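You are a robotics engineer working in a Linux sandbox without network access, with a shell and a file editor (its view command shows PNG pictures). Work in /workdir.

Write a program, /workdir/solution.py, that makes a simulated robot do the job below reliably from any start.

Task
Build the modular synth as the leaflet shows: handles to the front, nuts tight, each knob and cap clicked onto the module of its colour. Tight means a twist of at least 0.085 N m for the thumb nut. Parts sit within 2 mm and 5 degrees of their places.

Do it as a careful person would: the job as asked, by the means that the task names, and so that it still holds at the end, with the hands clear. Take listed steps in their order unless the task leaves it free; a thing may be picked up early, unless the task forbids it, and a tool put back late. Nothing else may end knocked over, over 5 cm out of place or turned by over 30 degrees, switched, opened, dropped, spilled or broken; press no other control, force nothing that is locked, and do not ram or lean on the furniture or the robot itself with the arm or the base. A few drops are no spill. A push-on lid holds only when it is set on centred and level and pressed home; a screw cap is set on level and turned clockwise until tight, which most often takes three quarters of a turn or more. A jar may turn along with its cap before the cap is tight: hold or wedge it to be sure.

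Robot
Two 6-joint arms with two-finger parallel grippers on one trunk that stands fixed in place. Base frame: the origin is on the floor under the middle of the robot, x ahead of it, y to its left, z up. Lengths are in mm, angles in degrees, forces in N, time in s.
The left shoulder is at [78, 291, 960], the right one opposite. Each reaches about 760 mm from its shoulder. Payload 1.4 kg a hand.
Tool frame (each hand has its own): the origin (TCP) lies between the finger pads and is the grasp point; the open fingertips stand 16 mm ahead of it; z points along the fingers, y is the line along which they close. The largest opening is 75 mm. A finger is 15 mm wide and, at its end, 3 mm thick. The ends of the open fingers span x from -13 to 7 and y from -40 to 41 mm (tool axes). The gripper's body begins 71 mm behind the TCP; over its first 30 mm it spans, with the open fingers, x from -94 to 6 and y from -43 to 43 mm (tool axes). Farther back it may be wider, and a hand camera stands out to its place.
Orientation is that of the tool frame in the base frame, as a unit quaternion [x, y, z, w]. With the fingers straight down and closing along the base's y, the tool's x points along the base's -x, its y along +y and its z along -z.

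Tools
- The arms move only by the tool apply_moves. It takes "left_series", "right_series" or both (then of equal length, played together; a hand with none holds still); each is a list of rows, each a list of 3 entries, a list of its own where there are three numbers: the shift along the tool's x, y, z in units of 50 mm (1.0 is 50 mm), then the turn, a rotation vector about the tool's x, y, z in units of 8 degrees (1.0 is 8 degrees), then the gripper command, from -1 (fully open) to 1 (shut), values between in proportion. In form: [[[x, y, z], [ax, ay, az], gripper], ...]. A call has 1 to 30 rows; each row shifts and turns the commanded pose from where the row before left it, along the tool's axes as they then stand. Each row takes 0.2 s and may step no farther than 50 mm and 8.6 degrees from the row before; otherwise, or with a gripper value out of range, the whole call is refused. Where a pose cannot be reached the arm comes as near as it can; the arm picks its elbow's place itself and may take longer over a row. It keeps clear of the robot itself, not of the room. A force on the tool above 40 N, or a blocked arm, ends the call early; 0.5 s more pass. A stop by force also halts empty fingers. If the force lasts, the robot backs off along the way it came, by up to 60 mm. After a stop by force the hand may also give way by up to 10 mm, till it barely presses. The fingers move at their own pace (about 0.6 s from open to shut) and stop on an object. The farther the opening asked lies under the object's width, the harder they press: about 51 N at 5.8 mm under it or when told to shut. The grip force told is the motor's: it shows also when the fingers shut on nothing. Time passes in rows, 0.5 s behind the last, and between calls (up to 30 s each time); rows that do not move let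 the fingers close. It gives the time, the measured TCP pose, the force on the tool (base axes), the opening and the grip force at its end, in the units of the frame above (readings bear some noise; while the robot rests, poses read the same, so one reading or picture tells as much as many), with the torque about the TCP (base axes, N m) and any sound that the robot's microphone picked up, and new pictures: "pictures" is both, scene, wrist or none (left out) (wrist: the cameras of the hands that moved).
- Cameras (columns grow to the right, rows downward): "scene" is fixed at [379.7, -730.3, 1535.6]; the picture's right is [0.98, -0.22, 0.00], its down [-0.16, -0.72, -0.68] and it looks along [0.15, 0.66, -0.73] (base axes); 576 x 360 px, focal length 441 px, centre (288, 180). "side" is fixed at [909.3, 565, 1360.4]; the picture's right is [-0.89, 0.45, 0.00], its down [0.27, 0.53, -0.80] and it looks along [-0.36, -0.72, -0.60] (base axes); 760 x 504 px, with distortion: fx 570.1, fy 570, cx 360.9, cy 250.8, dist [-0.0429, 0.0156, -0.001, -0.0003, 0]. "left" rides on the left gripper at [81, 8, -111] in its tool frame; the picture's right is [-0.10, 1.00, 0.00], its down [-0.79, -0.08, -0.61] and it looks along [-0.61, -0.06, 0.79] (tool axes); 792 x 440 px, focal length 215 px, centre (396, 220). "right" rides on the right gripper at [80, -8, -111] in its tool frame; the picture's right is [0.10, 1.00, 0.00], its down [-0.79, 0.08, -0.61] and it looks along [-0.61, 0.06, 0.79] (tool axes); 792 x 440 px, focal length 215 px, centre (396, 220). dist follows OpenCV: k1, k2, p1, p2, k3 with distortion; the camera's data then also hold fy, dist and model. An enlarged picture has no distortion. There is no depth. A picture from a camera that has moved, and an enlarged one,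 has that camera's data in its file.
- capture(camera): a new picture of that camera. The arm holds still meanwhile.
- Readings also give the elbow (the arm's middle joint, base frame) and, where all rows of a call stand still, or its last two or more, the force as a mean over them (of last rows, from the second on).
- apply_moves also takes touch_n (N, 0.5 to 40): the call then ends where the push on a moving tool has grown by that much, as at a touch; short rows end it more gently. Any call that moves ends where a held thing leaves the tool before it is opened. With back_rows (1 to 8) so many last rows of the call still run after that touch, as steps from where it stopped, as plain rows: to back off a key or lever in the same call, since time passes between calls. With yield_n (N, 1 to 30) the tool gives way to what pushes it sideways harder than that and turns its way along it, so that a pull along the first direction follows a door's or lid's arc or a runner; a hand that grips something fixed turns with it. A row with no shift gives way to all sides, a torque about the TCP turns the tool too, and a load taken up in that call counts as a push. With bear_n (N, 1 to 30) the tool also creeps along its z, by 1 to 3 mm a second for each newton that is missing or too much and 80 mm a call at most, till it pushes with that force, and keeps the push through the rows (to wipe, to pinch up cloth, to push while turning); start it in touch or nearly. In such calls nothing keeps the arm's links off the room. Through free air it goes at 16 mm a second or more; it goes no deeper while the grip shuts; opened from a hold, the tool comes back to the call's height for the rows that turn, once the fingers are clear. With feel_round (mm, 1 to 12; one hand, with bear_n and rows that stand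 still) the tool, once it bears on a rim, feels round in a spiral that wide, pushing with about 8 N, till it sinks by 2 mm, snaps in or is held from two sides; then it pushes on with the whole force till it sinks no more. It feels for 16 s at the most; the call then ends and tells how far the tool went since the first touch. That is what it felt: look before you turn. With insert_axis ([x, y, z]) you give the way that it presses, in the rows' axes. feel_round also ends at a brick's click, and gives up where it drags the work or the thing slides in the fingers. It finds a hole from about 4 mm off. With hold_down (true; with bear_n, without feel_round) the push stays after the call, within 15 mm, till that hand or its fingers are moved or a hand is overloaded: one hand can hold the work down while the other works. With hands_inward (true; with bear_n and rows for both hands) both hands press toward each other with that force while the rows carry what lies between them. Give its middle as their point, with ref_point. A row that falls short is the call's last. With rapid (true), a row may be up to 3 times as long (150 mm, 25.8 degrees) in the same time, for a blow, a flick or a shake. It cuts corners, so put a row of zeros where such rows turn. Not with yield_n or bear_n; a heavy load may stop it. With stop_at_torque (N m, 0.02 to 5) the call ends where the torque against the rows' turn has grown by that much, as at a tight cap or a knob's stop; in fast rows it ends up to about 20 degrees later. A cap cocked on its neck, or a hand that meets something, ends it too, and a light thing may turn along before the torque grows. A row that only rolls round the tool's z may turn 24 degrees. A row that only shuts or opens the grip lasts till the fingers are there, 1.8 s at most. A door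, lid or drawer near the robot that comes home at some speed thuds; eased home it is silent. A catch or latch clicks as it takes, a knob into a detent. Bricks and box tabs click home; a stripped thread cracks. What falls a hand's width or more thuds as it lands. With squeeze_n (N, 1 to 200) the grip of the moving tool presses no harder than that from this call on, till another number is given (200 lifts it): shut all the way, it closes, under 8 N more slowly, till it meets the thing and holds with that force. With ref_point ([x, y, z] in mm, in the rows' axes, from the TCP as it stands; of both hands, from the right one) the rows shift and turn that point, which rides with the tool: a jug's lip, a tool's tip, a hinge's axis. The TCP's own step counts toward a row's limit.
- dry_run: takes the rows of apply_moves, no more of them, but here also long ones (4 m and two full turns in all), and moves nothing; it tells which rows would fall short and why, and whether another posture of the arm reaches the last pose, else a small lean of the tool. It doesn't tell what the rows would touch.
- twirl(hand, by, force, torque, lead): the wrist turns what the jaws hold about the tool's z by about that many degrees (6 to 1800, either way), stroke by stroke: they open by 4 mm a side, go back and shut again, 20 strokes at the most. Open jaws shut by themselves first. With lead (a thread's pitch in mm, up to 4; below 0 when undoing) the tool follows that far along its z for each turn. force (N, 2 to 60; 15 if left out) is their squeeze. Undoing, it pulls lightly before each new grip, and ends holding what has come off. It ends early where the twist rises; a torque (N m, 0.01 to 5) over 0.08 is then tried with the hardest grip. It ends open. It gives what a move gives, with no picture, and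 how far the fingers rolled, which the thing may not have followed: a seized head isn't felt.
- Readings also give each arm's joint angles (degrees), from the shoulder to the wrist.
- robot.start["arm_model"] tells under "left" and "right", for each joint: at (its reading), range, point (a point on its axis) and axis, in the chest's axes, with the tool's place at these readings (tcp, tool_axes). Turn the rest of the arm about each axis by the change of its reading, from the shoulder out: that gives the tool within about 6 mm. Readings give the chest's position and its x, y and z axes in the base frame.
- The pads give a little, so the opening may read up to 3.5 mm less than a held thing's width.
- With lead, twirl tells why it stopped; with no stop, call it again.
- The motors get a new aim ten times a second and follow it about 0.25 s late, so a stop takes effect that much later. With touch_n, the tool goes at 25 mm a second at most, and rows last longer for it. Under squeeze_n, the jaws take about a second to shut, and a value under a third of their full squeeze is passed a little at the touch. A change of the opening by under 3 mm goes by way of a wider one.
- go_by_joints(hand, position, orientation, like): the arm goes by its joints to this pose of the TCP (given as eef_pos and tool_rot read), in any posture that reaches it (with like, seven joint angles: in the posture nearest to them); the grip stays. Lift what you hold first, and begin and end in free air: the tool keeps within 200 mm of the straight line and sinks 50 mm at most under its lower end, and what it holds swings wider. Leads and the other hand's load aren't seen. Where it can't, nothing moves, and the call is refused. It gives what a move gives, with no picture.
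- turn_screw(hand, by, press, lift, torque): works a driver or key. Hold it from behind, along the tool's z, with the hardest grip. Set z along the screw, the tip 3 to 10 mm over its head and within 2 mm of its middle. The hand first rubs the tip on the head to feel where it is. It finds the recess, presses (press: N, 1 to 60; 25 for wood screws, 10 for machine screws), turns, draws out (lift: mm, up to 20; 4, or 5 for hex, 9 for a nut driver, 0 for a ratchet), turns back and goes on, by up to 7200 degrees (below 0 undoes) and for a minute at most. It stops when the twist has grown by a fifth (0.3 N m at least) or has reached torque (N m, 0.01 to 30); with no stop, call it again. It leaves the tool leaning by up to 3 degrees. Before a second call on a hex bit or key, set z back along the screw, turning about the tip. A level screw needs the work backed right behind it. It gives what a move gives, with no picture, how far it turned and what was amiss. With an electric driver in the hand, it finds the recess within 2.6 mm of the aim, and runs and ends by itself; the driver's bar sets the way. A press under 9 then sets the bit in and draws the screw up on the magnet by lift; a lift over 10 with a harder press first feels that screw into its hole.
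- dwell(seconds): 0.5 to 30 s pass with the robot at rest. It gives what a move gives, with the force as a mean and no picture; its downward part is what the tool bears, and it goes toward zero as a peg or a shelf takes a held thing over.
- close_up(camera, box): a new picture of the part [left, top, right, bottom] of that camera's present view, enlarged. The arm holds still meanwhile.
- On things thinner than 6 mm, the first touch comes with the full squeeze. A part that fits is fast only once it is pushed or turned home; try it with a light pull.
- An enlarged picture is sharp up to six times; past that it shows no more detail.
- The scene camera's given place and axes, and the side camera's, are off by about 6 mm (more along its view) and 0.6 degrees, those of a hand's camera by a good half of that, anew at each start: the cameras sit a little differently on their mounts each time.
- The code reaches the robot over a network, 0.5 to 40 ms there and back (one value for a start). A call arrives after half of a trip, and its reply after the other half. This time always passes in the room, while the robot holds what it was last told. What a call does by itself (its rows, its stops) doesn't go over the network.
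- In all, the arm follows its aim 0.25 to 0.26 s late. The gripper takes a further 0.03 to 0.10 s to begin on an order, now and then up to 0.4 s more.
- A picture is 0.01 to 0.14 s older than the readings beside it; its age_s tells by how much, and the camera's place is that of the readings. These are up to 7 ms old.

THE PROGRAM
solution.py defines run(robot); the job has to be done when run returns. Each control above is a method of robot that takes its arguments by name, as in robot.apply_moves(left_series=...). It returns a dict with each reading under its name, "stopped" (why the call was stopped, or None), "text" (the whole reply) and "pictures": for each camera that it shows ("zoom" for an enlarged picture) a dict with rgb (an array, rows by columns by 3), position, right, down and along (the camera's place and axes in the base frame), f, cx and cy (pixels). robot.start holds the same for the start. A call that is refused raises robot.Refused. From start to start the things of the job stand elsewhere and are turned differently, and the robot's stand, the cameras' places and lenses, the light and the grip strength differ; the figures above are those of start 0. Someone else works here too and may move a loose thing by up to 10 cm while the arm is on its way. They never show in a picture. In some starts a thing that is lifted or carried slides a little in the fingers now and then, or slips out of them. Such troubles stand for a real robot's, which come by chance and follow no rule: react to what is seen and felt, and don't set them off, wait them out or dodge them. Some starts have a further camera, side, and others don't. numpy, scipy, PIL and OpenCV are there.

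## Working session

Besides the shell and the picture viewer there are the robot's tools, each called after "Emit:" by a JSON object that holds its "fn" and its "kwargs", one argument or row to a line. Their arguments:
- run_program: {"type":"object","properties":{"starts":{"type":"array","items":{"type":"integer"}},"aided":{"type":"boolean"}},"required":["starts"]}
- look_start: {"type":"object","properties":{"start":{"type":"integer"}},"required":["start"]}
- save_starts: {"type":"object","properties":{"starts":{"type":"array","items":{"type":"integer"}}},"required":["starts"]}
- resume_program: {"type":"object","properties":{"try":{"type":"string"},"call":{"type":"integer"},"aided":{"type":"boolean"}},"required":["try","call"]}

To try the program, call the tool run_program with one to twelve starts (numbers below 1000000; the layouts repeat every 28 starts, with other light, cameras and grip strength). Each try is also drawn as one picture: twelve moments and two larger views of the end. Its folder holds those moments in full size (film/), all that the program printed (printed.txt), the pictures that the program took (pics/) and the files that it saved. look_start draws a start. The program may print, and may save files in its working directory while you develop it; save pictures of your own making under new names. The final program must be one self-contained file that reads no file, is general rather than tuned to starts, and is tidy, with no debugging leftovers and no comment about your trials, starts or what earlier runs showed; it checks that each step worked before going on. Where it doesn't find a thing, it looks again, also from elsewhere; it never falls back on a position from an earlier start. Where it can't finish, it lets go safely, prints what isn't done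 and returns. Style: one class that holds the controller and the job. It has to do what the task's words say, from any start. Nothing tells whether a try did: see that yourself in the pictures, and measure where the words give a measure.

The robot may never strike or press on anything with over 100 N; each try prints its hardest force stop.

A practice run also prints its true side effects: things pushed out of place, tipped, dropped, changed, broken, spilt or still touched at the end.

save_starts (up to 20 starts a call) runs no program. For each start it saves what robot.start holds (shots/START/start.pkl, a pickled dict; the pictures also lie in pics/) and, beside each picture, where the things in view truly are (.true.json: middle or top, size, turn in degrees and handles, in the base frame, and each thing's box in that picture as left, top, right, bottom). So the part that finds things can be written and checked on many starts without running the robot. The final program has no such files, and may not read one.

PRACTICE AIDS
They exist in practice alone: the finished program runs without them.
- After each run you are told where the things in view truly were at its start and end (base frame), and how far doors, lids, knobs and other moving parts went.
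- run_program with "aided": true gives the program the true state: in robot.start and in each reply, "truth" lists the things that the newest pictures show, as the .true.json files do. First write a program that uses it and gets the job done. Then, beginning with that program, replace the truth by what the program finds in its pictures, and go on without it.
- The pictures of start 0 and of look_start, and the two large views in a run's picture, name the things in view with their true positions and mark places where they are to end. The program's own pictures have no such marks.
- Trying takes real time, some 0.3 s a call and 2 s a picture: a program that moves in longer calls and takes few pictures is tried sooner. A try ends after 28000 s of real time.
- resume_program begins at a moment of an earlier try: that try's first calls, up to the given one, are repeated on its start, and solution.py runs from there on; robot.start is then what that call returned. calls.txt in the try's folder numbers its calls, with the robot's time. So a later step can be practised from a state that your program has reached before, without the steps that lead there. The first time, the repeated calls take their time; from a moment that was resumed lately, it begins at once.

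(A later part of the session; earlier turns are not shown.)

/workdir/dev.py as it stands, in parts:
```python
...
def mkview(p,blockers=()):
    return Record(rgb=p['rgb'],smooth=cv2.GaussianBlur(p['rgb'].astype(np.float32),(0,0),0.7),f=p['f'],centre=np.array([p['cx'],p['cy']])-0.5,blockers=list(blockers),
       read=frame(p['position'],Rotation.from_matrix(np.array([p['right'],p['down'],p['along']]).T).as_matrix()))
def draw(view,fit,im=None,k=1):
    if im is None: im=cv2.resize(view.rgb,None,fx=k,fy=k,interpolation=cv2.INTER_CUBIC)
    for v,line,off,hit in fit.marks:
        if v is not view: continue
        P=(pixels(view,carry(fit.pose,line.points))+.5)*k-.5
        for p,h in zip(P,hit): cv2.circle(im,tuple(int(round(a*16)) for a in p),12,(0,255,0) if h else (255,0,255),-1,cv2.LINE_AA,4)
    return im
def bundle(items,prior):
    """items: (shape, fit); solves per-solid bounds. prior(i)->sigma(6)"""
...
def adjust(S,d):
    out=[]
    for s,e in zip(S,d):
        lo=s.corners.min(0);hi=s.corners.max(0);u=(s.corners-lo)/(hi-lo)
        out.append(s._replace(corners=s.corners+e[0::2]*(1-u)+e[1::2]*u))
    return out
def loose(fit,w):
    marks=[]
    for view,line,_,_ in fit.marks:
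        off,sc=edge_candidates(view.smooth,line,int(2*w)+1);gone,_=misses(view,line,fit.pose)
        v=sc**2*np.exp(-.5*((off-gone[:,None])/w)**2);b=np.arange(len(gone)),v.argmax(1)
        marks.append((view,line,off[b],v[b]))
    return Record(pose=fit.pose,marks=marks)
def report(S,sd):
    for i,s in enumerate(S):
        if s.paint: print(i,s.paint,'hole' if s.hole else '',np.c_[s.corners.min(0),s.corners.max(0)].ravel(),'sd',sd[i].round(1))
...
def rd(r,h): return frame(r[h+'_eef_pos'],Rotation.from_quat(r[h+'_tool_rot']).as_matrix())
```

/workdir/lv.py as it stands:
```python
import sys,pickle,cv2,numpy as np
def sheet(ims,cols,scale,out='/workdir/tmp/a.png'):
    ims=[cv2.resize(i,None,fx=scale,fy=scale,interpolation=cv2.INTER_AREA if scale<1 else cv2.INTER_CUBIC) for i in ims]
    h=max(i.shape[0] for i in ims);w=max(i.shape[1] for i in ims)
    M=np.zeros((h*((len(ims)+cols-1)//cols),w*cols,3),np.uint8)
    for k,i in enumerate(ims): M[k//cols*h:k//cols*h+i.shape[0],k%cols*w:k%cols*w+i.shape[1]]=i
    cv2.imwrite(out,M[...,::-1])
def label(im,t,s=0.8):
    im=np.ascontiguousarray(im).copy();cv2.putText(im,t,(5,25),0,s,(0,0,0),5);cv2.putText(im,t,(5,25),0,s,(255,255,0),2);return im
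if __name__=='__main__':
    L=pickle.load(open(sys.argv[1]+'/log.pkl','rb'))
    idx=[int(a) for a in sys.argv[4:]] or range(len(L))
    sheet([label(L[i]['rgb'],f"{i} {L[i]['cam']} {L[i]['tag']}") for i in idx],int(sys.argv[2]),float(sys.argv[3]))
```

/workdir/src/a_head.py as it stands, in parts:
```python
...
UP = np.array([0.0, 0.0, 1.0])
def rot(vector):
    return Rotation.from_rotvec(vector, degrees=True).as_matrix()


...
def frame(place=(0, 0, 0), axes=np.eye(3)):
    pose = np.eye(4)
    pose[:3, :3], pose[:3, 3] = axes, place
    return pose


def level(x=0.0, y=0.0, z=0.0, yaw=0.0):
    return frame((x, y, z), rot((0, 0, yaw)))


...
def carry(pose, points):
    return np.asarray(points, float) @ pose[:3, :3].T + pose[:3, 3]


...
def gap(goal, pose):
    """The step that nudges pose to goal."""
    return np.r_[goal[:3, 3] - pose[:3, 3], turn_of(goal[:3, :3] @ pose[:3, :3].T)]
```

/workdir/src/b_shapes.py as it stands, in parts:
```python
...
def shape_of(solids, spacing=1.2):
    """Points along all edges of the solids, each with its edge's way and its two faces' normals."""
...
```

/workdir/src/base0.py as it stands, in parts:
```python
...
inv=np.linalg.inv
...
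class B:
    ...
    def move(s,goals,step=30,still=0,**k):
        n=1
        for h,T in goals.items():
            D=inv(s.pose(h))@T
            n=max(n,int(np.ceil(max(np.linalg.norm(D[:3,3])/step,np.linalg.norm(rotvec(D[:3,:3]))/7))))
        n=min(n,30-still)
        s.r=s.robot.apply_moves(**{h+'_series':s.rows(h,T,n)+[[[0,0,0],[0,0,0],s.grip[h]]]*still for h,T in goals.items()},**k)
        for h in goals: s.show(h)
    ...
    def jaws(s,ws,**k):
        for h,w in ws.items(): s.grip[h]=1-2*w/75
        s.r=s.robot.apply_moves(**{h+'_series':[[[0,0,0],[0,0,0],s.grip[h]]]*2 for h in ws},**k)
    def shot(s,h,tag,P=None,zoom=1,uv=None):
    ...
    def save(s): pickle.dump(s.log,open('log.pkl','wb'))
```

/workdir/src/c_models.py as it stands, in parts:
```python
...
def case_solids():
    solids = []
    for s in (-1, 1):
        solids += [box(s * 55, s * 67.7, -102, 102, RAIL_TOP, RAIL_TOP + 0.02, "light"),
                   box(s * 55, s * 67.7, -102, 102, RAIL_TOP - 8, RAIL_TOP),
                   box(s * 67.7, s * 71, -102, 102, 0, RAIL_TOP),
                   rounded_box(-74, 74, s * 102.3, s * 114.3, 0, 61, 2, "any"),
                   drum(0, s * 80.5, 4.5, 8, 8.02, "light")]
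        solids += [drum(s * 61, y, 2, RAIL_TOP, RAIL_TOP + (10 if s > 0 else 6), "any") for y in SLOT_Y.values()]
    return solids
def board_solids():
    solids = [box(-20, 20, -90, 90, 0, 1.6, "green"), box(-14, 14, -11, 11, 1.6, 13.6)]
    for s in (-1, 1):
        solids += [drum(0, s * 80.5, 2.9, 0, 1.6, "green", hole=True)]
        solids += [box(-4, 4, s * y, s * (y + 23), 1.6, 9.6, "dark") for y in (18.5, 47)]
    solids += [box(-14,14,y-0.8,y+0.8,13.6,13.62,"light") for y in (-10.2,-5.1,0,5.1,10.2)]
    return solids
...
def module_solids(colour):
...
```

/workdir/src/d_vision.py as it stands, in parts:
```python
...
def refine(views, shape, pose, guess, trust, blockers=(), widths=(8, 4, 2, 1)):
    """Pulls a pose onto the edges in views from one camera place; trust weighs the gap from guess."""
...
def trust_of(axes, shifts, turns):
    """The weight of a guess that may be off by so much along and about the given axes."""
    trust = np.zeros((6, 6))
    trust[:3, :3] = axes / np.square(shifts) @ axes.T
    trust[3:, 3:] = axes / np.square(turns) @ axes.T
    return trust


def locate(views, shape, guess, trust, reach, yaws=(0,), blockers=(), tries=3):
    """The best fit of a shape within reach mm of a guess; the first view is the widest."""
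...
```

View /workdir/tmp/a.png

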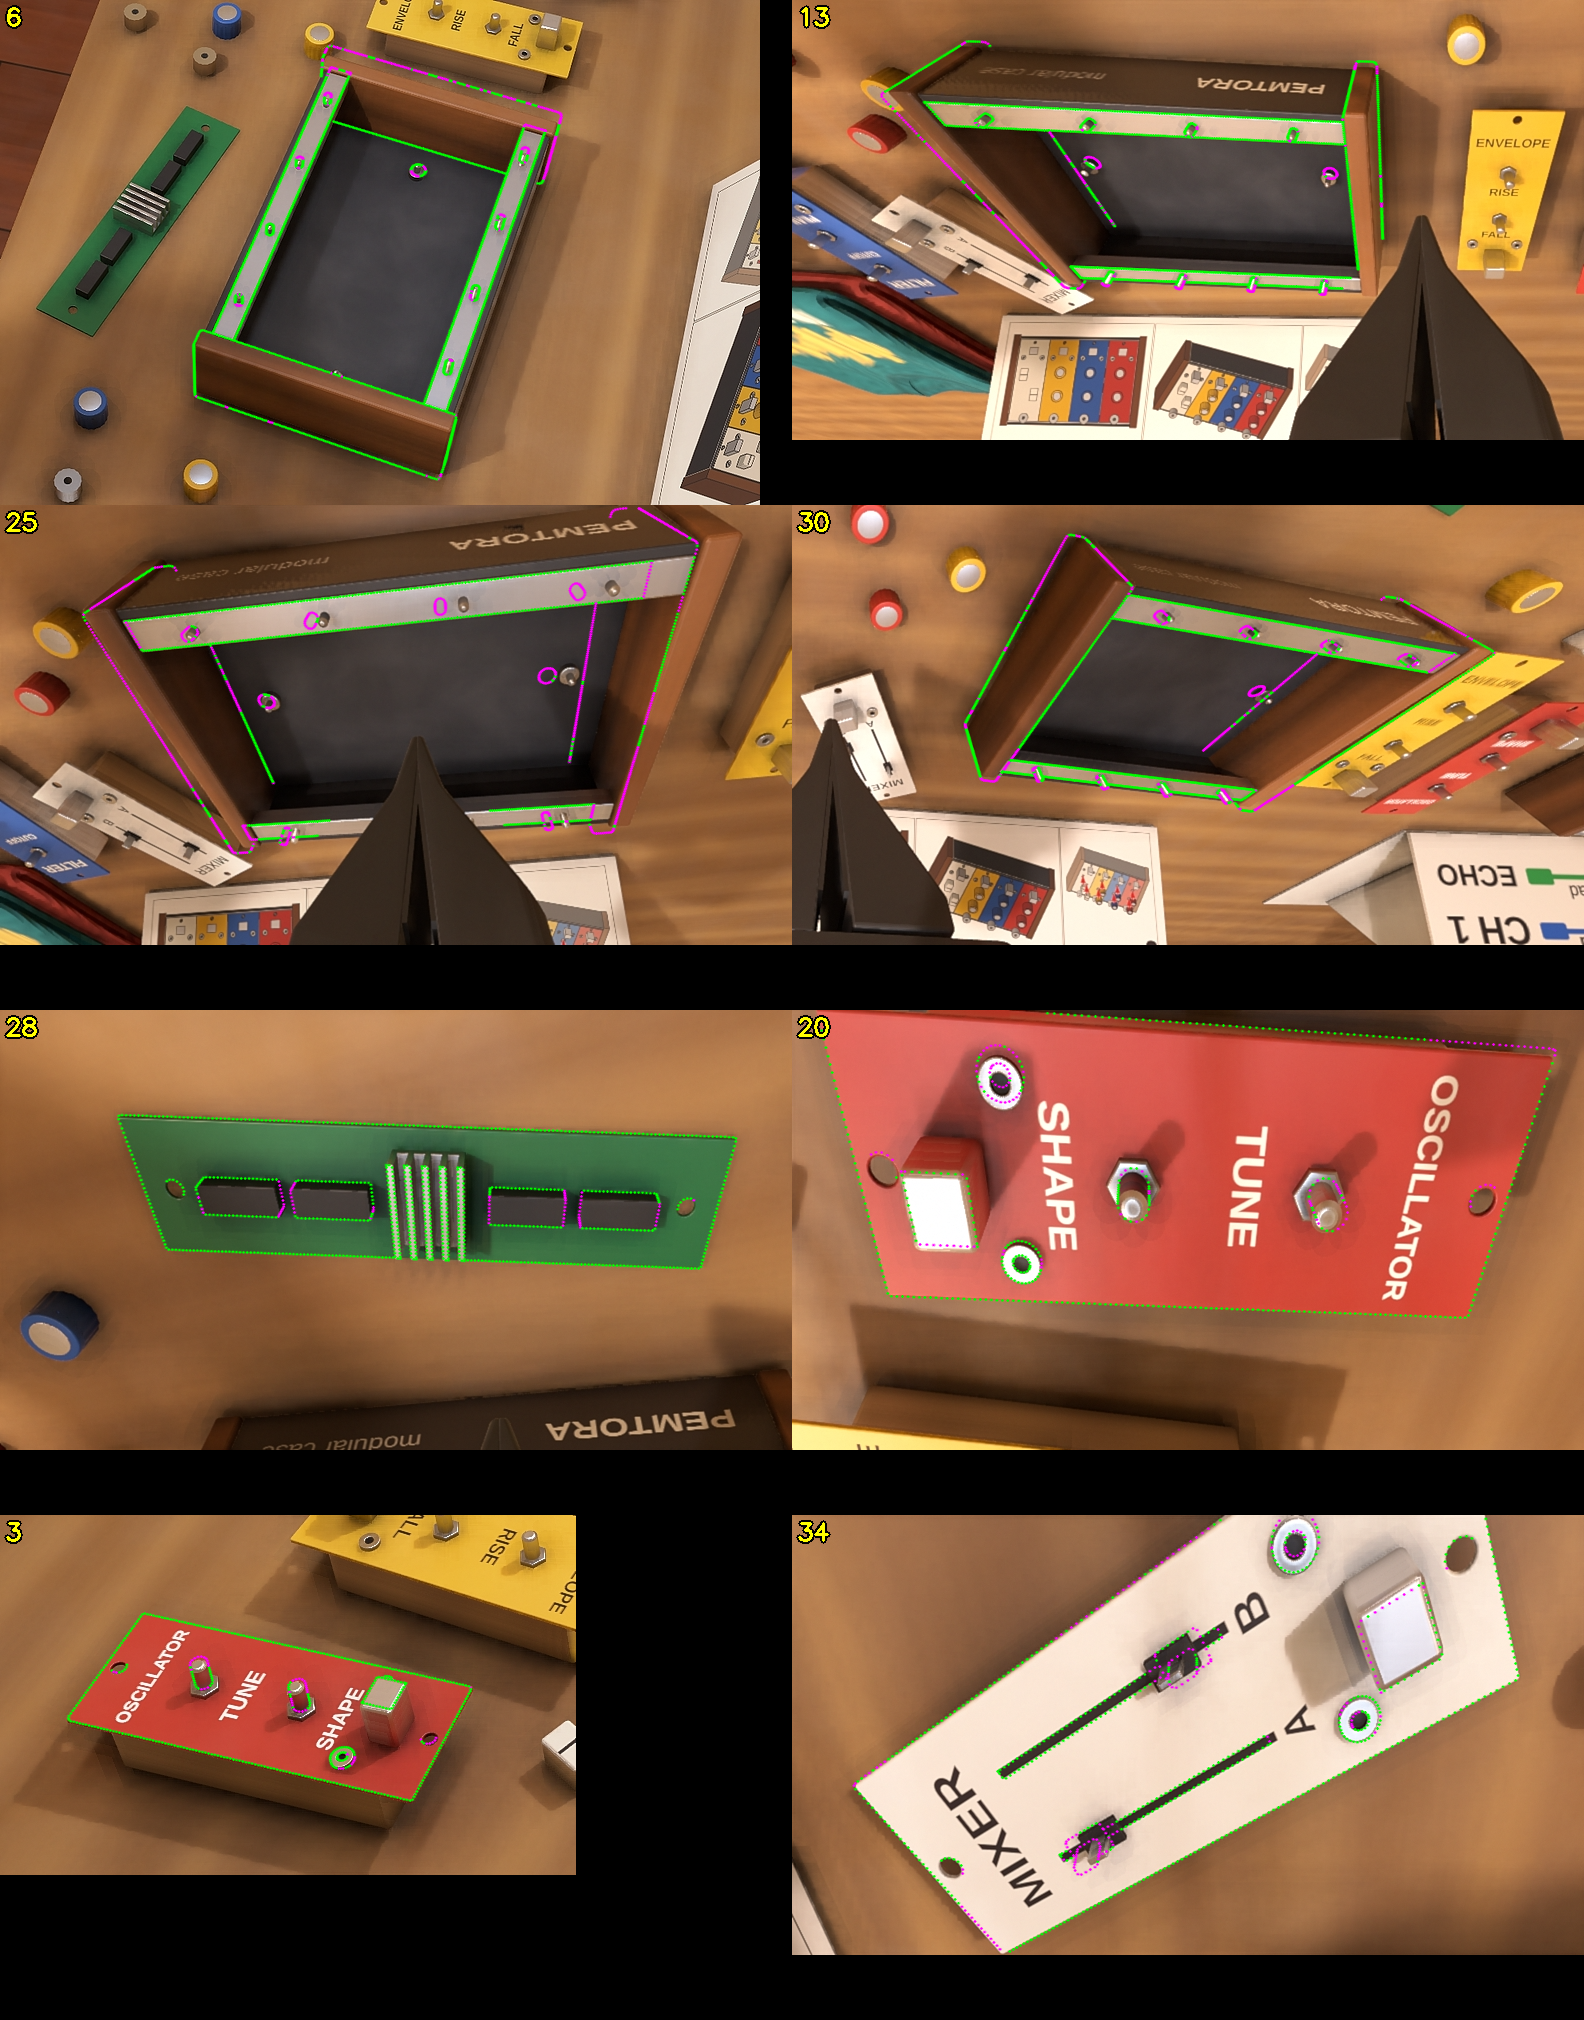

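```bash
cd /workdir; cat > src/e_arm.py <<'E'
# ---------------------------------------------------------------- the arm

SIDE = dict(left=1, right=-1)
ARM_FOOT = np.array([60.0, 300.0, 0.0])
SHOULDER, UPPER_ARM, FOREARM, FOREARM_KINK, WRIST_LINK = 20.0, 264.0, 252.24, 13.76, 74.0
WRIST = np.array([-44.0, 0.0, -166.3])
FINGERS_DOWN = rot((0, 180, 0))
LOWEST_JOINTS = np.array([-140, -80, 24, -80, -75, -112])
HIGHEST_JOINTS = np.array([140, 112, 165, 83, 75, 112])


def tool_at(place, heading=0.0, lean=0.0):
    """A tool pose with the fingers down, leaning so that they point out along the heading."""
    return frame(place, rot((0, 0, heading)) @ rot((0, 180 - lean, 0)))


def joints_of(foot, poses):
    """Swing, shoulder, elbow, pitch, yaw and roll for tool poses; the elbow is straight if out of reach."""
    wrist = poses[..., :3, 3] + poses[..., :3, :3] @ WRIST - foot
    swing = np.arctan2(wrist[..., 1], wrist[..., 0])
    rest = Rotation.from_rotvec(-swing[..., None] * UP).as_matrix() @ poses[..., :3, :3] @ FINGERS_DOWN
    pitch = np.arctan2(rest[..., 0, 2], rest[..., 2, 2])
    yaw = -np.arcsin(np.clip(rest[..., 1, 2], -1, 1))
    roll = np.arctan2(rest[..., 1, 0], rest[..., 1, 1])
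    out = np.hypot(wrist[..., 0], wrist[..., 1]) - SHOULDER + WRIST_LINK * np.sin(pitch)
    up = wrist[..., 2] + WRIST_LINK * np.cos(pitch)
    bend = np.arccos(np.clip((out ** 2 + up ** 2 - UPPER_ARM ** 2 - FOREARM ** 2) / (2 * UPPER_ARM * FOREARM), -1, 1))
    shoulder = np.arctan2(out, up) - np.arctan2(FOREARM * np.sin(bend), UPPER_ARM + FOREARM * np.cos(bend))
    elbow = bend + np.radians(FOREARM_KINK)
    return np.degrees(np.stack([swing, shoulder, elbow, np.pi + pitch - shoulder - elbow, yaw, roll], -1))


def links_of(foot, joints):
    """A point and the axis of each joint, and the tool's pose."""
    steps = ((foot, 2), ((SHOULDER, 0, 0), 1), ((0, 0, UPPER_ARM), 1), ((0, 0, FOREARM), 1),
             ((0, 0, -WRIST_LINK), 0), ((0, 0, 0), 2))
    pose, points, axes = np.eye(4), [], []
    for (offset, axis), angle in zip(steps, joints + np.array([0, 0, -FOREARM_KINK, FOREARM_KINK - 180, 0, 0])):
        pose = pose @ frame(offset, rot(angle * np.eye(3)[axis]))
        points.append(pose[:3, 3])
        axes.append(pose[:3, axis])
    return np.array(points), np.array(axes), pose @ frame(axes=FINGERS_DOWN) @ frame(-WRIST)


def jacobian(foot, joints):
    """The nudge of the tool by one degree of each joint, as columns."""
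    points, axes, tool = links_of(foot, joints)
    return np.vstack([np.radians(np.cross(axes, tool[:3, 3] - points)).T, axes.T])


def slack(foot, poses):
    """By how many degrees the tightest joint is inside its range; below zero is out of reach."""
    joints = joints_of(foot, poses)
    return np.minimum(joints - LOWEST_JOINTS, HIGHEST_JOINTS - joints).min(-1)


E
cat src/base0.py src/a_head.py src/e_arm.py - > solution.py <<'E'
def run(robot):
    b=B(robot); b.trace=[]
    b.show=lambda h:b.trace.append((h,{k:v for k,v in b.r.items() if k!='pictures'}))
    try: go(b)
    finally: b.save()
def go(b):
    tr=b.robot.start['truth']; pickle.dump(tr,open('truth.pkl','wb'))
    T={t['name']:np.array(t['centre']) for t in tr}
    foot={h:np.array([60,300*s,960]) for h,s in SIDE.items()}
    cams=[c for c in ('scene','side') if c in b.robot.start['pictures']]
    for h in SIDE:
        for c in cams: b.shot(c,'hand '+h,carry(b.pose(h),[-20,0,-45]),2.2)
    park={h:tool_at([230,360*s,1000],0,15) for h,s in SIDE.items()}
    b.move(park)
    for c in cams:
        for t in ('power board','oscillator module','mixer module','filter module'): b.shot(c,t,T[t],6)
        for d in (-55,55): b.shot(c,'synth case',T['synth case']+[0,d,0],5)
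    for p,lean in (([320,210,990],15),([470,230,960],22)):
        b.move({h:tool_at(np.array(p)*[1,s,1],0,lean) for h,s in SIDE.items()},still=2)
        if lean==15:
            for w in (75,40,14,0):
                b.jaws({h:w for h in SIDE})
                for h in SIDE: b.shot(h,'tips',zoom=6,uv=[396+4*SIDE[h],215])
        for h in SIDE:
            b.shot(h,'wide')
            for v in (75,195):
                for u in (156,396,636): b.shot(h,'tile',zoom=3,uv=[u,v])
    b.move(park)
    rng=np.random.default_rng(int(T['synth case'][0]))
    for h,s in SIDE.items():
        n=0
        while n<9:
            p=T['power board']+[rng.uniform(-30,110),rng.uniform(-120,120),rng.uniform(100,190)]
            G=tool_at(p,rng.uniform(-45,45),rng.uniform(0,38))
            if slack(foot[h],G)<2: continue
            n+=1
            b.move({h:G},still=2)
            b.shot(h,'power board',T['power board'],1.6)
            for d in (-50,50): b.shot(h,'synth case',T['synth case']+[-20,d,10],3)
        b.move({h:park[h]})
E
python3 - <<'E'
exec(open('/workdir/dev.py').read())
L=pickle.load(open('/workdir/runs/004_start2/log.pkl','rb'))
for i in (20,25,34):
    h=L[i]['cam'];r=L[i]['r'];f=np.array([60,300*SIDE[h],960]);q=joints_of(f,rd(r,h));print(q,r[h+'_joint angles'],gap(links_of(f,q)[2],rd(r,h)))
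E
```

```text
[ -3.03  52.81  56.57  68.89  -9.83 -77.79] [3.0, 52.8, 0.0, 56.6, 68.9, 80.1, -77.8] [-0. -0.  0. -0.  0. -0.]
[-31.31  46.17  66.47  59.97   2.94  21.92] [31.3, 46.2, 0.0, 66.4, 60.1, 93.0, 21.9] [ 0.  0.  0. -0. -0. -0.]
[21.53 64.17 35.71 74.81  9.79 58.8 ] [21.5, 64.1, 0.0, 35.9, 74.8, 80.2, -58.9] [ 0.  0. -0.  0. -0.  0.]
```

Emit:
{"fn": "run_program", "kwargs": {
  "starts": [0,2,5,7,8,9],
  "aided": true
}}

```text
start 0: the program ran to its end; ended at 64 s after 134 calls; force stops 0; side effects: none; picture: runs/005_start0/film.png
truly, at the start (base frame, mm): synth case middle [627.0, -70.0, 770.0], turned -96.0 degrees; power board middle [467.0, -39.0, 747.0], turned 113.0 degrees; oscillator module middle [572.0, 205.0, 763.0], turned -90.0 degrees; filter module middle [642.0, -333.0, 763.0], turned -86.0 degrees; envelope module middle [633.0, 130.0, 763.0], turned -85.0 degrees; mixer module middle [653.0, -254.0, 763.0], turned -94.0 degrees; thumb nut middle [535.0, -284.0, 747.0], turned -139.0 degrees; thumb nut middle [505.0, 266.0, 747.0], turned -160.0 degrees; thumb nut middle [414.0, 101.0, 747.0], turned -101.0 degrees; thumb nut middle [485.0, 151.0, 747.0], turned 93.0 degrees; knob middle [417.0, -201.0, 748.0], turned -65.0 degrees; knob middle [608.0, -402.0, 748.0], turned -103.0 degrees; knob middle [460.0, -306.0, 748.0], turned -117.0 degrees; knob middle [434.0, 179.0, 748.0], turned -80.0 degrees; knob middle [491.0, 110.0, 748.0], turned -62.0 degrees; knob middle [499.0, -284.0, 748.0], turned -94.0 degrees
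truly, at the end (base frame, mm): synth case middle [627.0, -70.0, 770.0], turned -96.0 degrees; power board middle [467.0, -39.0, 747.0], turned 113.0 degrees; oscillator module middle [572.0, 205.0, 763.0], turned -90.0 degrees; filter module middle [642.0, -333.0, 763.0], turned -86.0 degrees; envelope module middle [633.0, 130.0, 763.0], turned -85.0 degrees; mixer module middle [653.0, -254.0, 763.0], turned -94.0 degrees; thumb nut middle [535.0, -284.0, 747.0], turned -139.0 degrees; thumb nut middle [505.0, 266.0, 747.0], turned -160.0 degrees; thumb nut middle [414.0, 101.0, 747.0], turned -101.0 degrees; thumb nut middle [485.0, 151.0, 747.0], turned 93.0 degrees; knob middle [417.0, -201.0, 748.0], turned -65.0 degrees; knob middle [608.0, -402.0, 748.0], turned -103.0 degrees; knob middle [460.0, -306.0, 748.0], turned -117.0 degrees; knob middle [434.0, 179.0, 748.0], turned -80.0 degrees; knob middle [491.0, 110.0, 748.0], turned -62.0 degrees; knob middle [499.0, -284.0, 748.0], turned -94.0 degrees

start 2: the program ran to its end; ended at 68 s after 134 calls; force stops 0; side effects: none; picture: runs/005_start2/film.png
truly, at the start (base frame, mm): synth case middle [475.0, 42.0, 770.0], turned -97.0 degrees; power board middle [326.0, 52.0, 747.0], turned -106.0 degrees; oscillator module middle [535.0, 327.0, 763.0], turned -88.0 degrees; filter module middle [510.0, -260.0, 763.0], turned -86.0 degrees; envelope module middle [500.0, 237.0, 763.0], turned 86.0 degrees; mixer module middle [537.0, -162.0, 763.0], turned -66.0 degrees; thumb nut middle [336.0, -140.0, 747.0], turned 125.0 degrees; thumb nut middle [339.0, 340.0, 747.0], turned 122.0 degrees; thumb nut middle [334.0, 178.0, 747.0], turned 95.0 degrees; thumb nut middle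 [280.0, 204.0, 747.0], turned 122.0 degrees; knob middle [383.0, -176.0, 748.0], turned -108.0 degrees; knob middle [433.0, -161.0, 748.0], turned -62.0 degrees; knob middle [334.0, -90.0, 748.0], turned -74.0 degrees; knob middle [340.0, 216.0, 748.0], turned 128.0 degrees; knob middle [403.0, 214.0, 748.0], turned -110.0 degrees; knob middle [406.0, -119.0, 748.0], turned -69.0 degrees
truly, at the end (base frame, mm): synth case middle [475.0, 42.0, 770.0], turned -97.0 degrees; power board middle [326.0, 52.0, 747.0], turned -106.0 degrees; oscillator module middle [535.0, 327.0, 763.0], turned -88.0 degrees; filter module middle [510.0, -260.0, 763.0], turned -86.0 degrees; envelope module middle [500.0, 237.0, 763.0], turned 86.0 degrees; mixer module middle [537.0, -162.0, 763.0], turned -66.0 degrees; thumb nut middle [336.0, -140.0, 747.0], turned 125.0 degrees; thumb nut middle [339.0, 340.0, 747.0], turned 122.0 degrees; thumb nut middle [334.0, 178.0, 747.0], turned 95.0 degrees; thumb nut middle [280.0, 204.0, 747.0], turned 122.0 degrees; knob middle [383.0, -176.0, 748.0], turned -108.0 degrees; knob middle [433.0, -161.0, 748.0], turned -62.0 degrees; knob middle [334.0, -90.0, 748.0], turned -74.0 degrees; knob middle [340.0, 216.0, 748.0], turned 128.0 degrees; knob middle [403.0, 214.0, 748.0], turned -110.0 degrees; knob middle [406.0, -119.0, 748.0], turned -69.0 degrees

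start 5: the program ran to its end; ended at 67 s after 134 calls; force stops 0; side effects: none; picture: runs/005_start5/film.png
truly, at the start (base frame, mm): synth case middle [672.0, -62.0, 770.0], turned -97.0 degrees; power board middle [498.0, -71.0, 747.0], turned -62.0 degrees; oscillator module middle [735.0, 201.0, 763.0], turned -65.0 degrees; filter module middle [669.0, -349.0, 763.0], turned -83.0 degrees; envelope module middle [669.0, 107.0, 763.0], turned -87.0 degrees; mixer module middle [682.0, -243.0, 763.0], turned -86.0 degrees; thumb nut middle [499.0, -233.0, 747.0], turned 111.0 degrees; thumb nut middle [480.0, 180.0, 747.0], turned 67.0 degrees; thumb nut middle [508.0, 114.0, 747.0], turned -4.0 degrees; thumb nut middle [475.0, 92.0, 747.0], turned 98.0 degrees; knob middle [433.0, -227.0, 748.0], turned -65.0 degrees; knob middle [558.0, -318.0, 748.0], turned -128.0 degrees; knob middle [547.0, -267.0, 748.0], turned -124.0 degrees; knob middle [569.0, 139.0, 748.0], turned -95.0 degrees; knob middle [516.0, 57.0, 748.0], turned 153.0 degrees; knob middle [498.0, -193.0, 748.0], turned -115.0 degrees
truly, at the end (base frame, mm): synth case middle [672.0, -62.0, 770.0], turned -97.0 degrees; power board middle [498.0, -71.0, 747.0], turned -62.0 degrees; oscillator module middle [735.0, 201.0, 763.0], turned -65.0 degrees; filter module middle [669.0, -349.0, 763.0], turned -83.0 degrees; envelope module middle [669.0, 107.0, 763.0], turned -87.0 degrees; mixer module middle [682.0, -243.0, 763.0], turned -86.0 degrees; thumb nut middle [499.0, -233.0, 747.0], turned 111.0 degrees; thumb nut middle [480.0, 180.0, 747.0], turned 67.0 degrees; thumb nut middle [508.0, 114.0, 747.0], turned -4.0 degrees; thumb nut middle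 [475.0, 92.0, 747.0], turned 98.0 degrees; knob middle [433.0, -227.0, 748.0], turned -65.0 degrees; knob middle [558.0, -318.0, 748.0], turned -128.0 degrees; knob middle [547.0, -267.0, 748.0], turned -124.0 degrees; knob middle [569.0, 139.0, 748.0], turned -95.0 degrees; knob middle [516.0, 57.0, 748.0], turned 153.0 degrees; knob middle [498.0, -193.0, 748.0], turned -115.0 degrees

start 7: the program ran to its end; ended at 65 s after 134 calls; force stops 0; side effects: none; picture: runs/005_start7/film.png
truly, at the start (base frame, mm): synth case middle [522.0, 103.0, 770.0], turned -97.0 degrees; power board middle [318.0, 82.0, 747.0], turned -110.0 degrees; oscillator module middle [575.0, 377.0, 763.0], turned -128.0 degrees; filter module middle [498.0, -181.0, 763.0], turned -85.0 degrees; envelope module middle [520.0, 265.0, 763.0], turned -90.0 degrees; mixer module middle [553.0, -75.0, 763.0], turned -84.0 degrees; thumb nut middle [448.0, -51.0, 747.0], turned 91.0 degrees; thumb nut middle [411.0, 413.0, 747.0], turned -170.0 degrees; thumb nut middle [312.0, 222.0, 747.0], turned 118.0 degrees; thumb nut middle [415.0, 300.0, 747.0], turned 64.0 degrees; knob middle [342.0, -76.0, 748.0], turned -83.0 degrees; knob middle [330.0, -170.0, 748.0], turned 93.0 degrees; knob middle [439.0, -96.0, 748.0], turned -62.0 degrees; knob middle [321.0, 273.0, 748.0], turned -56.0 degrees; knob middle [371.0, 279.0, 748.0], turned -83.0 degrees; knob middle [385.0, -94.0, 748.0], turned -85.0 degrees
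truly, at the end (base frame, mm): synth case middle [522.0, 103.0, 770.0], turned -97.0 degrees; power board middle [318.0, 82.0, 747.0], turned -110.0 degrees; oscillator module middle [575.0, 377.0, 763.0], turned -128.0 degrees; filter module middle [498.0, -181.0, 763.0], turned -85.0 degrees; envelope module middle [520.0, 265.0, 763.0], turned -90.0 degrees; mixer module middle [553.0, -75.0, 763.0], turned -84.0 degrees; thumb nut middle [448.0, -51.0, 747.0], turned 91.0 degrees; thumb nut middle [411.0, 413.0, 747.0], turned -170.0 degrees; thumb nut middle [312.0, 222.0, 747.0], turned 118.0 degrees; thumb nut middle [415.0, 300.0, 747.0], turned 64.0 degrees; knob middle [342.0, -76.0, 748.0], turned -83.0 degrees; knob middle [330.0, -170.0, 748.0], turned 93.0 degrees; knob middle [439.0, -96.0, 748.0], turned -62.0 degrees; knob middle [321.0, 273.0, 748.0], turned -56.0 degrees; knob middle [371.0, 279.0, 748.0], turned -83.0 degrees; knob middle [385.0, -94.0, 748.0], turned -85.0 degrees

start 8: the program ran to its end; ended at 62 s after 134 calls; force stops 0; side effects: none; picture: runs/005_start8/film.png
truly, at the start (base frame, mm): synth case middle [588.0, -126.0, 770.0], turned -87.0 degrees; power board middle [408.0, -144.0, 747.0], turned -59.0 degrees; oscillator module middle [596.0, 189.0, 763.0], turned -107.0 degrees; filter module middle [694.0, -381.0, 763.0], turned -73.0 degrees; envelope module middle [573.0, 87.0, 763.0], turned -80.0 degrees; mixer module middle [585.0, -293.0, 763.0], turned -88.0 degrees; thumb nut middle [382.0, -259.0, 747.0], turned 96.0 degrees; thumb nut middle [399.0, 168.0, 747.0], turned -137.0 degrees; thumb nut middle [373.0, 49.0, 747.0], turned 69.0 degrees; thumb nut middle [493.0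, 156.0, 747.0], turned -137.0 degrees; knob middle [528.0, -367.0, 748.0], turned -121.0 degrees; knob middle [524.0, -419.0, 748.0], turned -77.0 degrees; knob middle [348.0, -307.0, 748.0], turned -160.0 degrees; knob middle [403.0, -25.0, 748.0], turned -121.0 degrees; knob middle [454.0, -1.0, 748.0], turned -165.0 degrees; knob middle [422.0, -319.0, 748.0], turned -104.0 degrees
truly, at the end (base frame, mm): synth case middle [588.0, -126.0, 770.0], turned -87.0 degrees; power board middle [408.0, -144.0, 747.0], turned -59.0 degrees; oscillator module middle [596.0, 189.0, 763.0], turned -107.0 degrees; filter module middle [694.0, -381.0, 763.0], turned -73.0 degrees; envelope module middle [573.0, 87.0, 763.0], turned -80.0 degrees; mixer module middle [585.0, -293.0, 763.0], turned -88.0 degrees; thumb nut middle [382.0, -259.0, 747.0], turned 96.0 degrees; thumb nut middle [399.0, 168.0, 747.0], turned -137.0 degrees; thumb nut middle [373.0, 49.0, 747.0], turned 69.0 degrees; thumb nut middle [493.0, 156.0, 747.0], turned -137.0 degrees; knob middle [528.0, -367.0, 748.0], turned -121.0 degrees; knob middle [524.0, -419.0, 748.0], turned -77.0 degrees; knob middle [348.0, -307.0, 748.0], turned -160.0 degrees; knob middle [403.0, -25.0, 748.0], turned -121.0 degrees; knob middle [454.0, -1.0, 748.0], turned -165.0 degrees; knob middle [422.0, -319.0, 748.0], turned -104.0 degrees

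start 9: the program ran to its end; ended at 67 s after 134 calls; force stops 0; side effects: none; picture: runs/005_start9/film.png
truly, at the start (base frame, mm): synth case middle [618.0, -2.0, 770.0], turned -82.0 degrees; power board middle [428.0, 22.0, 747.0], turned -94.0 degrees; oscillator module middle [597.0, 262.0, 763.0], turned -69.0 degrees; filter module middle [682.0, -283.0, 763.0], turned -104.0 degrees; envelope module middle [620.0, 165.0, 763.0], turned -90.0 degrees; mixer module middle [635.0, -192.0, 763.0], turned -82.0 degrees; thumb nut middle [436.0, -167.0, 747.0], turned 135.0 degrees; thumb nut middle [468.0, 287.0, 747.0], turned 91.0 degrees; thumb nut middle [379.0, 142.0, 747.0], turned 87.0 degrees; thumb nut middle [495.0, 182.0, 747.0], turned 99.0 degrees; knob middle [398.0, -184.0, 748.0], turned 174.0 degrees; knob middle [496.0, -227.0, 748.0], turned -89.0 degrees; knob middle [493.0, -280.0, 748.0], turned -120.0 degrees; knob middle [407.0, 204.0, 748.0], turned -81.0 degrees; knob middle [498.0, 54.0, 748.0], turned -106.0 degrees; knob middle [537.0, -169.0, 748.0], turned -63.0 degrees
truly, at the end (base frame, mm): synth case middle [618.0, -2.0, 770.0], turned -82.0 degrees; power board middle [428.0, 22.0, 747.0], turned -94.0 degrees; oscillator module middle [597.0, 262.0, 763.0], turned -69.0 degrees; filter module middle [682.0, -283.0, 763.0], turned -104.0 degrees; envelope module middle [620.0, 165.0, 763.0], turned -90.0 degrees; mixer module middle [635.0, -192.0, 763.0], turned -82.0 degrees; thumb nut middle [436.0, -167.0, 747.0], turned 135.0 degrees; thumb nut middle [468.0, 287.0, 747.0], turned 91.0 degrees; thumb nut middle [379.0, 142.0, 747.0], turned 87.0 degrees; thumb nut middle [495.0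, 182.0, 747.0], turned 99.0 degrees; knob middle [398.0, -184.0, 748.0], turned 174.0 degrees; knob middle [496.0, -227.0, 748.0], turned -89.0 degrees; knob middle [493.0, -280.0, 748.0], turned -120.0 degrees; knob middle [407.0, 204.0, 748.0], turned -81.0 degrees; knob middle [498.0, 54.0, 748.0], turned -106.0 degrees; knob middle [537.0, -169.0, 748.0], turned -63.0 degrees
```

```bash
cd /workdir
cat >> dev.py <<'E'
STARTS=(0,2,5,7,8,9)
def load(s):
    L=pickle.load(open(f'/workdir/runs/005_start{s}/log.pkl','rb'));tr=pickle.load(open(f'/workdir/runs/005_start{s}/truth.pkl','rb'))
    return L,{t['name']:level(*t['centre'][:2],740,t['yaw']+90) for t in tr},tr
E
cat > tmp/g2.py <<'E'
exec(open('dev.py').read())
name=sys.argv[1]
S,tag={'case':(case_solids(),'synth case'),'board':(board_solids(),'power board'),'red':(module_solids('red'),'oscillator module'),'blue':(module_solids('blue'),'filter module'),'white':(module_solids('white'),'mixer module')}[name]
data=[]
for s in STARTS:
    L,T,_=load(s)
    for c in ('scene','side'):
        vs=[mkview(p) for p in L if p['cam']==c and p['tag']==tag]
        data.append([vs,inv(vs[0].read)@T[tag],None])
tr=trust_of(np.eye(3),[10,10,2],[.1]*3)
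for it,w in enumerate((3,2.5,2,1.5,1.5,1,1)):
    sh=shape_of(S);items=[]
    for d in data:
        fit=locate(d[0],sh,d[1],tr,22) if it<2 else refine(d[0],sh,d[2].pose,d[1],tr,widths=(2,1))
        d[2]=fit
        if fit.share>0.5:
            l=loose(fit,w);l.hold=1e-2;items.append((sh,l))
    print(np.array([d[2].share for d in data]), np.array([(d[2].pose[2,3]-d[1][2,3]) for d in data]).round().astype(int))
    def prior(i):
        if name=='case': return [1,1,.003,.003,.003,.003] if i==0 else 1
        if i==0: return [1,1,.003,.003,1,.003] if name=='board' else [.003,.003,1,1,1,.003]
        return 1
    dd,sd=bundle(items,prior);S=adjust(S,dd)
report(S,sd)
sheet([draw(d[0][0],d[2]) for d in data[1::2]],3,0.8)
E
for n in board red white; do python3 tmp/g2.py $n | tail -n +7; done
```

```text
[0.96 0.94 0.35 0.97 0.97 0.98 0.99 1.   0.97 0.13 0.94 0.98] [ 7  3  2  2  1 -2  1 -4 -1  0 -2 -4]
0 green  [-19.96  20.07 -90.    90.     0.88   1.6 ] sd [0.2 0.2 0.  0.  0.1 0. ]
2 green hole [ -2.51   2.53 -82.56 -77.56   0.     1.49] sd [1. 1. 1. 1. 1. 1.]
3 dark  [ -4.4    4.43 -41.87 -18.15   2.44   8.9 ] sd [0.2 0.2 0.1 0.1 0.1 0.1]
4 dark  [ -4.39   4.43 -69.81 -46.08   2.45   8.88] sd [0.2 0.2 0.1 0.1 0.1 0.1]
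5 green hole [-2.8   2.65 76.93 82.8  -0.    2.01] sd [0.3 0.3 0.2 0.2 1.  0.2]
6 dark  [-4.43  4.48 18.16 41.8   2.54  8.87] sd [0.2 0.2 0.1 0.1 0.1 0.1]
7 dark  [-4.38  4.43 46.05 69.75  2.46  8.9 ] sd [0.2 0.2 0.1 0.1 0.1 0.1]
8 light  [-13.88  13.82 -10.98  -9.18  14.47  14.49] sd [0.2 0.2 0.  0.  0.1 0.1]
9 light  [-13.87  13.84  -5.98  -4.18  14.46  14.48] sd [0.2 0.2 0.  0.  0.1 0.1]
10 light  [-13.89  13.84  -0.99   0.82  14.47  14.49] sd [0.2 0.2 0.  0.  0.1 0.1]
11 light  [-13.87  13.86   4.01   5.81  14.46  14.48] sd [0.2 0.2 0.  0.  0.1 0.1]
12 light  [-13.89  13.84   9.01  10.85  14.46  14.48] sd [0.2 0.2 0.  0.  0.1 0.1]
[0.84 0.97 0.82 0.93 0.91 0.71 0.88 0.97 0.92 0.97 0.92 0.94] [ 2  1  1 -1  4 -1 -1 -4 -8 -3 -1 -6]
0 red  [-66.    66.   -24.49  24.62  25.31  27.  ] sd [0.  0.  0.3 0.3 0.2 0. ]
3 any  [-52.1  -41.34  -6.11   5.98  46.74  46.76] sd [1.  1.  1.  1.  0.7 0.7]
4 red hole [-63.91 -58.45  -2.34   2.58  25.    26.67] sd [1. 1. 1. 1. 1. 1.]
5 any  [-39.71 -32.11 -19.76 -12.19  26.87  29.21] sd [0.1 0.1 0.3 0.3 1.  0.2]
6 dark  [-37.75 -34.22 -17.84 -14.33  28.95  28.97] sd [1.  1.  1.  1.  0.7 0.7]
7 red hole [58.2  63.86 -2.86  2.87 25.   27.07] sd [0.2 0.2 0.4 0.4 1.  0.3]
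8 any  [-39.79 -32.15  12.06  19.71  26.87  29.13] sd [0.1 0.1 0.3 0.3 1.  0.2]
9 dark  [-37.73 -34.32  14.36  17.85  28.79  28.81] sd [1.  1.  1.  1.  0.7 0.7]
10 any  [22.91 28.83 -2.92  2.94 28.79 38.99] sd [0.1 0.1 0.3 0.3 0.2 0.2]
11 any  [-15.    -9.11  -2.95   2.91  28.6   38.93] sd [0.1 0.1 0.3 0.3 0.1 0.2]
[0.93 0.91 0.91 0.92 0.92 0.91 0.94 0.94 0.7  0.92 0.93 0.91] [ 3  1 -1  0  5 -2  0 -5 -2 -9 -8 -5]
0 white  [-66.    66.   -24.8   24.93  26.75  27.  ] sd [0.  0.  0.2 0.2 0.1 0. ]
3 any  [-51.95 -41.14  -5.92   6.13  46.86  46.88] sd [1.  1.  1.  1.  0.7 0.7]
4 white hole [-63.66 -58.41  -2.68   2.74  25.    26.87] sd [1. 1. 1. 1. 1. 1.]
5 any  [-39.53 -31.71 -19.78 -11.96  27.28  29.37] sd [0.1 0.1 0.3 0.3 0.1 0.1]
6 dark  [-37.55 -34.09 -17.73 -14.21  29.01  29.03] sd [1.  1.  1.  1.  0.7 0.7]
7 white hole [58.32 63.74 -2.59  2.65 25.   26.87] sd [1. 1. 1. 1. 1. 1.]
8 any  [-39.51 -32.05  12.57  19.71  26.9   29.59] sd [0.1 0.1 0.3 0.3 1.  0.2]
9 dark  [-37.6  -34.06  14.2   17.79  29.04  29.06] sd [1.  1.  1.  1.  0.7 0.7]
10 dark  [-19.77  35.83  10.07  12.03  27.47  27.49] sd [0.1 0.1 0.2 0.2 0.1 0.1]
11 dark  [22.04 31.75  8.17 14.1  27.45 28.86] sd [0.1 0.2 0.2 0.3 0.2 0.2]
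12 dark  [26.09 29.05  9.22 12.54 28.17 36.78] sd [0.2 0.2 0.4 0.3 1.  0.4]
13 dark  [-19.74  35.85 -11.87  -9.91  27.55  27.57] sd [0.1 0.1 0.2 0.2 0.1 0.1]
14 dark  [-12.74  -2.99 -13.75  -7.92  27.44  29.17] sd [0.1 0.1 0.2 0.2 0.1 0.1]
15 dark  [-12.28  -5.76 -12.74 -10.48  26.94  38.69] sd [0.2 0.1 0.3 0.3 1.  0.3]
```

```bash
cd /workdir; python3 - <<'E'
s=open('src/c_models.py').read()
s=s.replace('''    solids = []
    for s in (-1, 1):
        solids += [box(s * 55''','''    solids = []
    for s in (-1, 1):
        solids += [box(s * 55''').replace("    return solids\ndef board","    return solids+[box(-67.7,67.7,-102,102,3,3.02,'blue')]\ndef board")
open('src/c_models.py','w').write(s)
E
python3 tmp/g2.py case | tail -n +7; python3 - <<'E'
exec(open('/workdir/dev.py').read())
L,T,_=load(0);L2,_,_=load(8)
a=[p['rgb'] for p in L if p['tag']=='synth case' and p['cam']=='left'];b=[p['rgb'] for p in L2 if p['tag']=='synth case' and p['cam']=='right']
sheet([a[1],a[5],b[2],b[8]],2,1.15)
E
```

```text
[0.72 0.77 0.55 0.79 0.76 0.62 0.77 0.83 0.73 0.45 0.75 0.54] [ 4  2 -1  0  2  3  4 -2 -3 -6 -6  1]
0 light  [ -67.18  -54.88 -102.    102.     55.     55.02] sd [0.2 0.2 0.  0.  0.  0. ]
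3 any  [ -73.26   72.76 -114.63 -102.56   -0.59   59.54] sd [0.2 0.2 0.1 0.1 0.2 0.1]
4 light  [ -6.86   2.17 -85.35 -74.84   5.28   5.3 ] sd [0.2 0.3 0.4 0.2 0.3 0.3]
5 any  [-62.48 -58.79  74.27  77.93  55.26  59.77] sd [0.2 0.2 0.2 0.2 0.2 0.2]
6 any  [-62.59 -58.86  23.74  27.18  55.51  59.87] sd [0.2 0.2 0.2 0.2 0.2 0.2]
7 any  [-62.68 -58.9  -26.51 -23.64  55.61  60.04] sd [0.2 0.2 0.2 0.2 0.3 0.2]
8 any  [-62.66 -58.89 -77.22 -74.38  55.79  60.29] sd [0.2 0.2 0.2 0.2 0.3 0.3]
9 light  [  55.3    67.54 -102.02  101.72   54.51   54.53] sd [0.2 0.2 0.1 0.2 0.1 0.1]
12 any  [-73.55  74.16 103.27 113.65  -1.89  57.7 ] sd [0.2 0.2 0.1 0.2 0.2 0.1]
13 light  [-3.63  2.95 75.77 84.12  9.39  9.41] sd [0.3 0.3 0.3 0.3 0.3 0.3]
14 any  [59.52 63.37 74.68 77.88 54.89 63.21] sd [0.2 0.2 0.2 0.2 0.2 0.2]
15 any  [59.47 63.33 24.2  27.23 55.05 63.43] sd [0.2 0.2 0.2 0.2 0.2 0.2]
16 any  [ 59.46  63.25 -26.72 -23.46  55.1   63.38] sd [0.2 0.2 0.2 0.2 0.2 0.2]
17 any  [ 59.42  63.13 -77.45 -74.33  55.22  63.65] sd [0.2 0.2 0.2 0.2 0.3 0.3]
18 blue  [ -67.9    67.14 -101.52  103.25    1.88    1.9 ] sd [1.  0.3 0.4 0.2 0.5 0.5]
```

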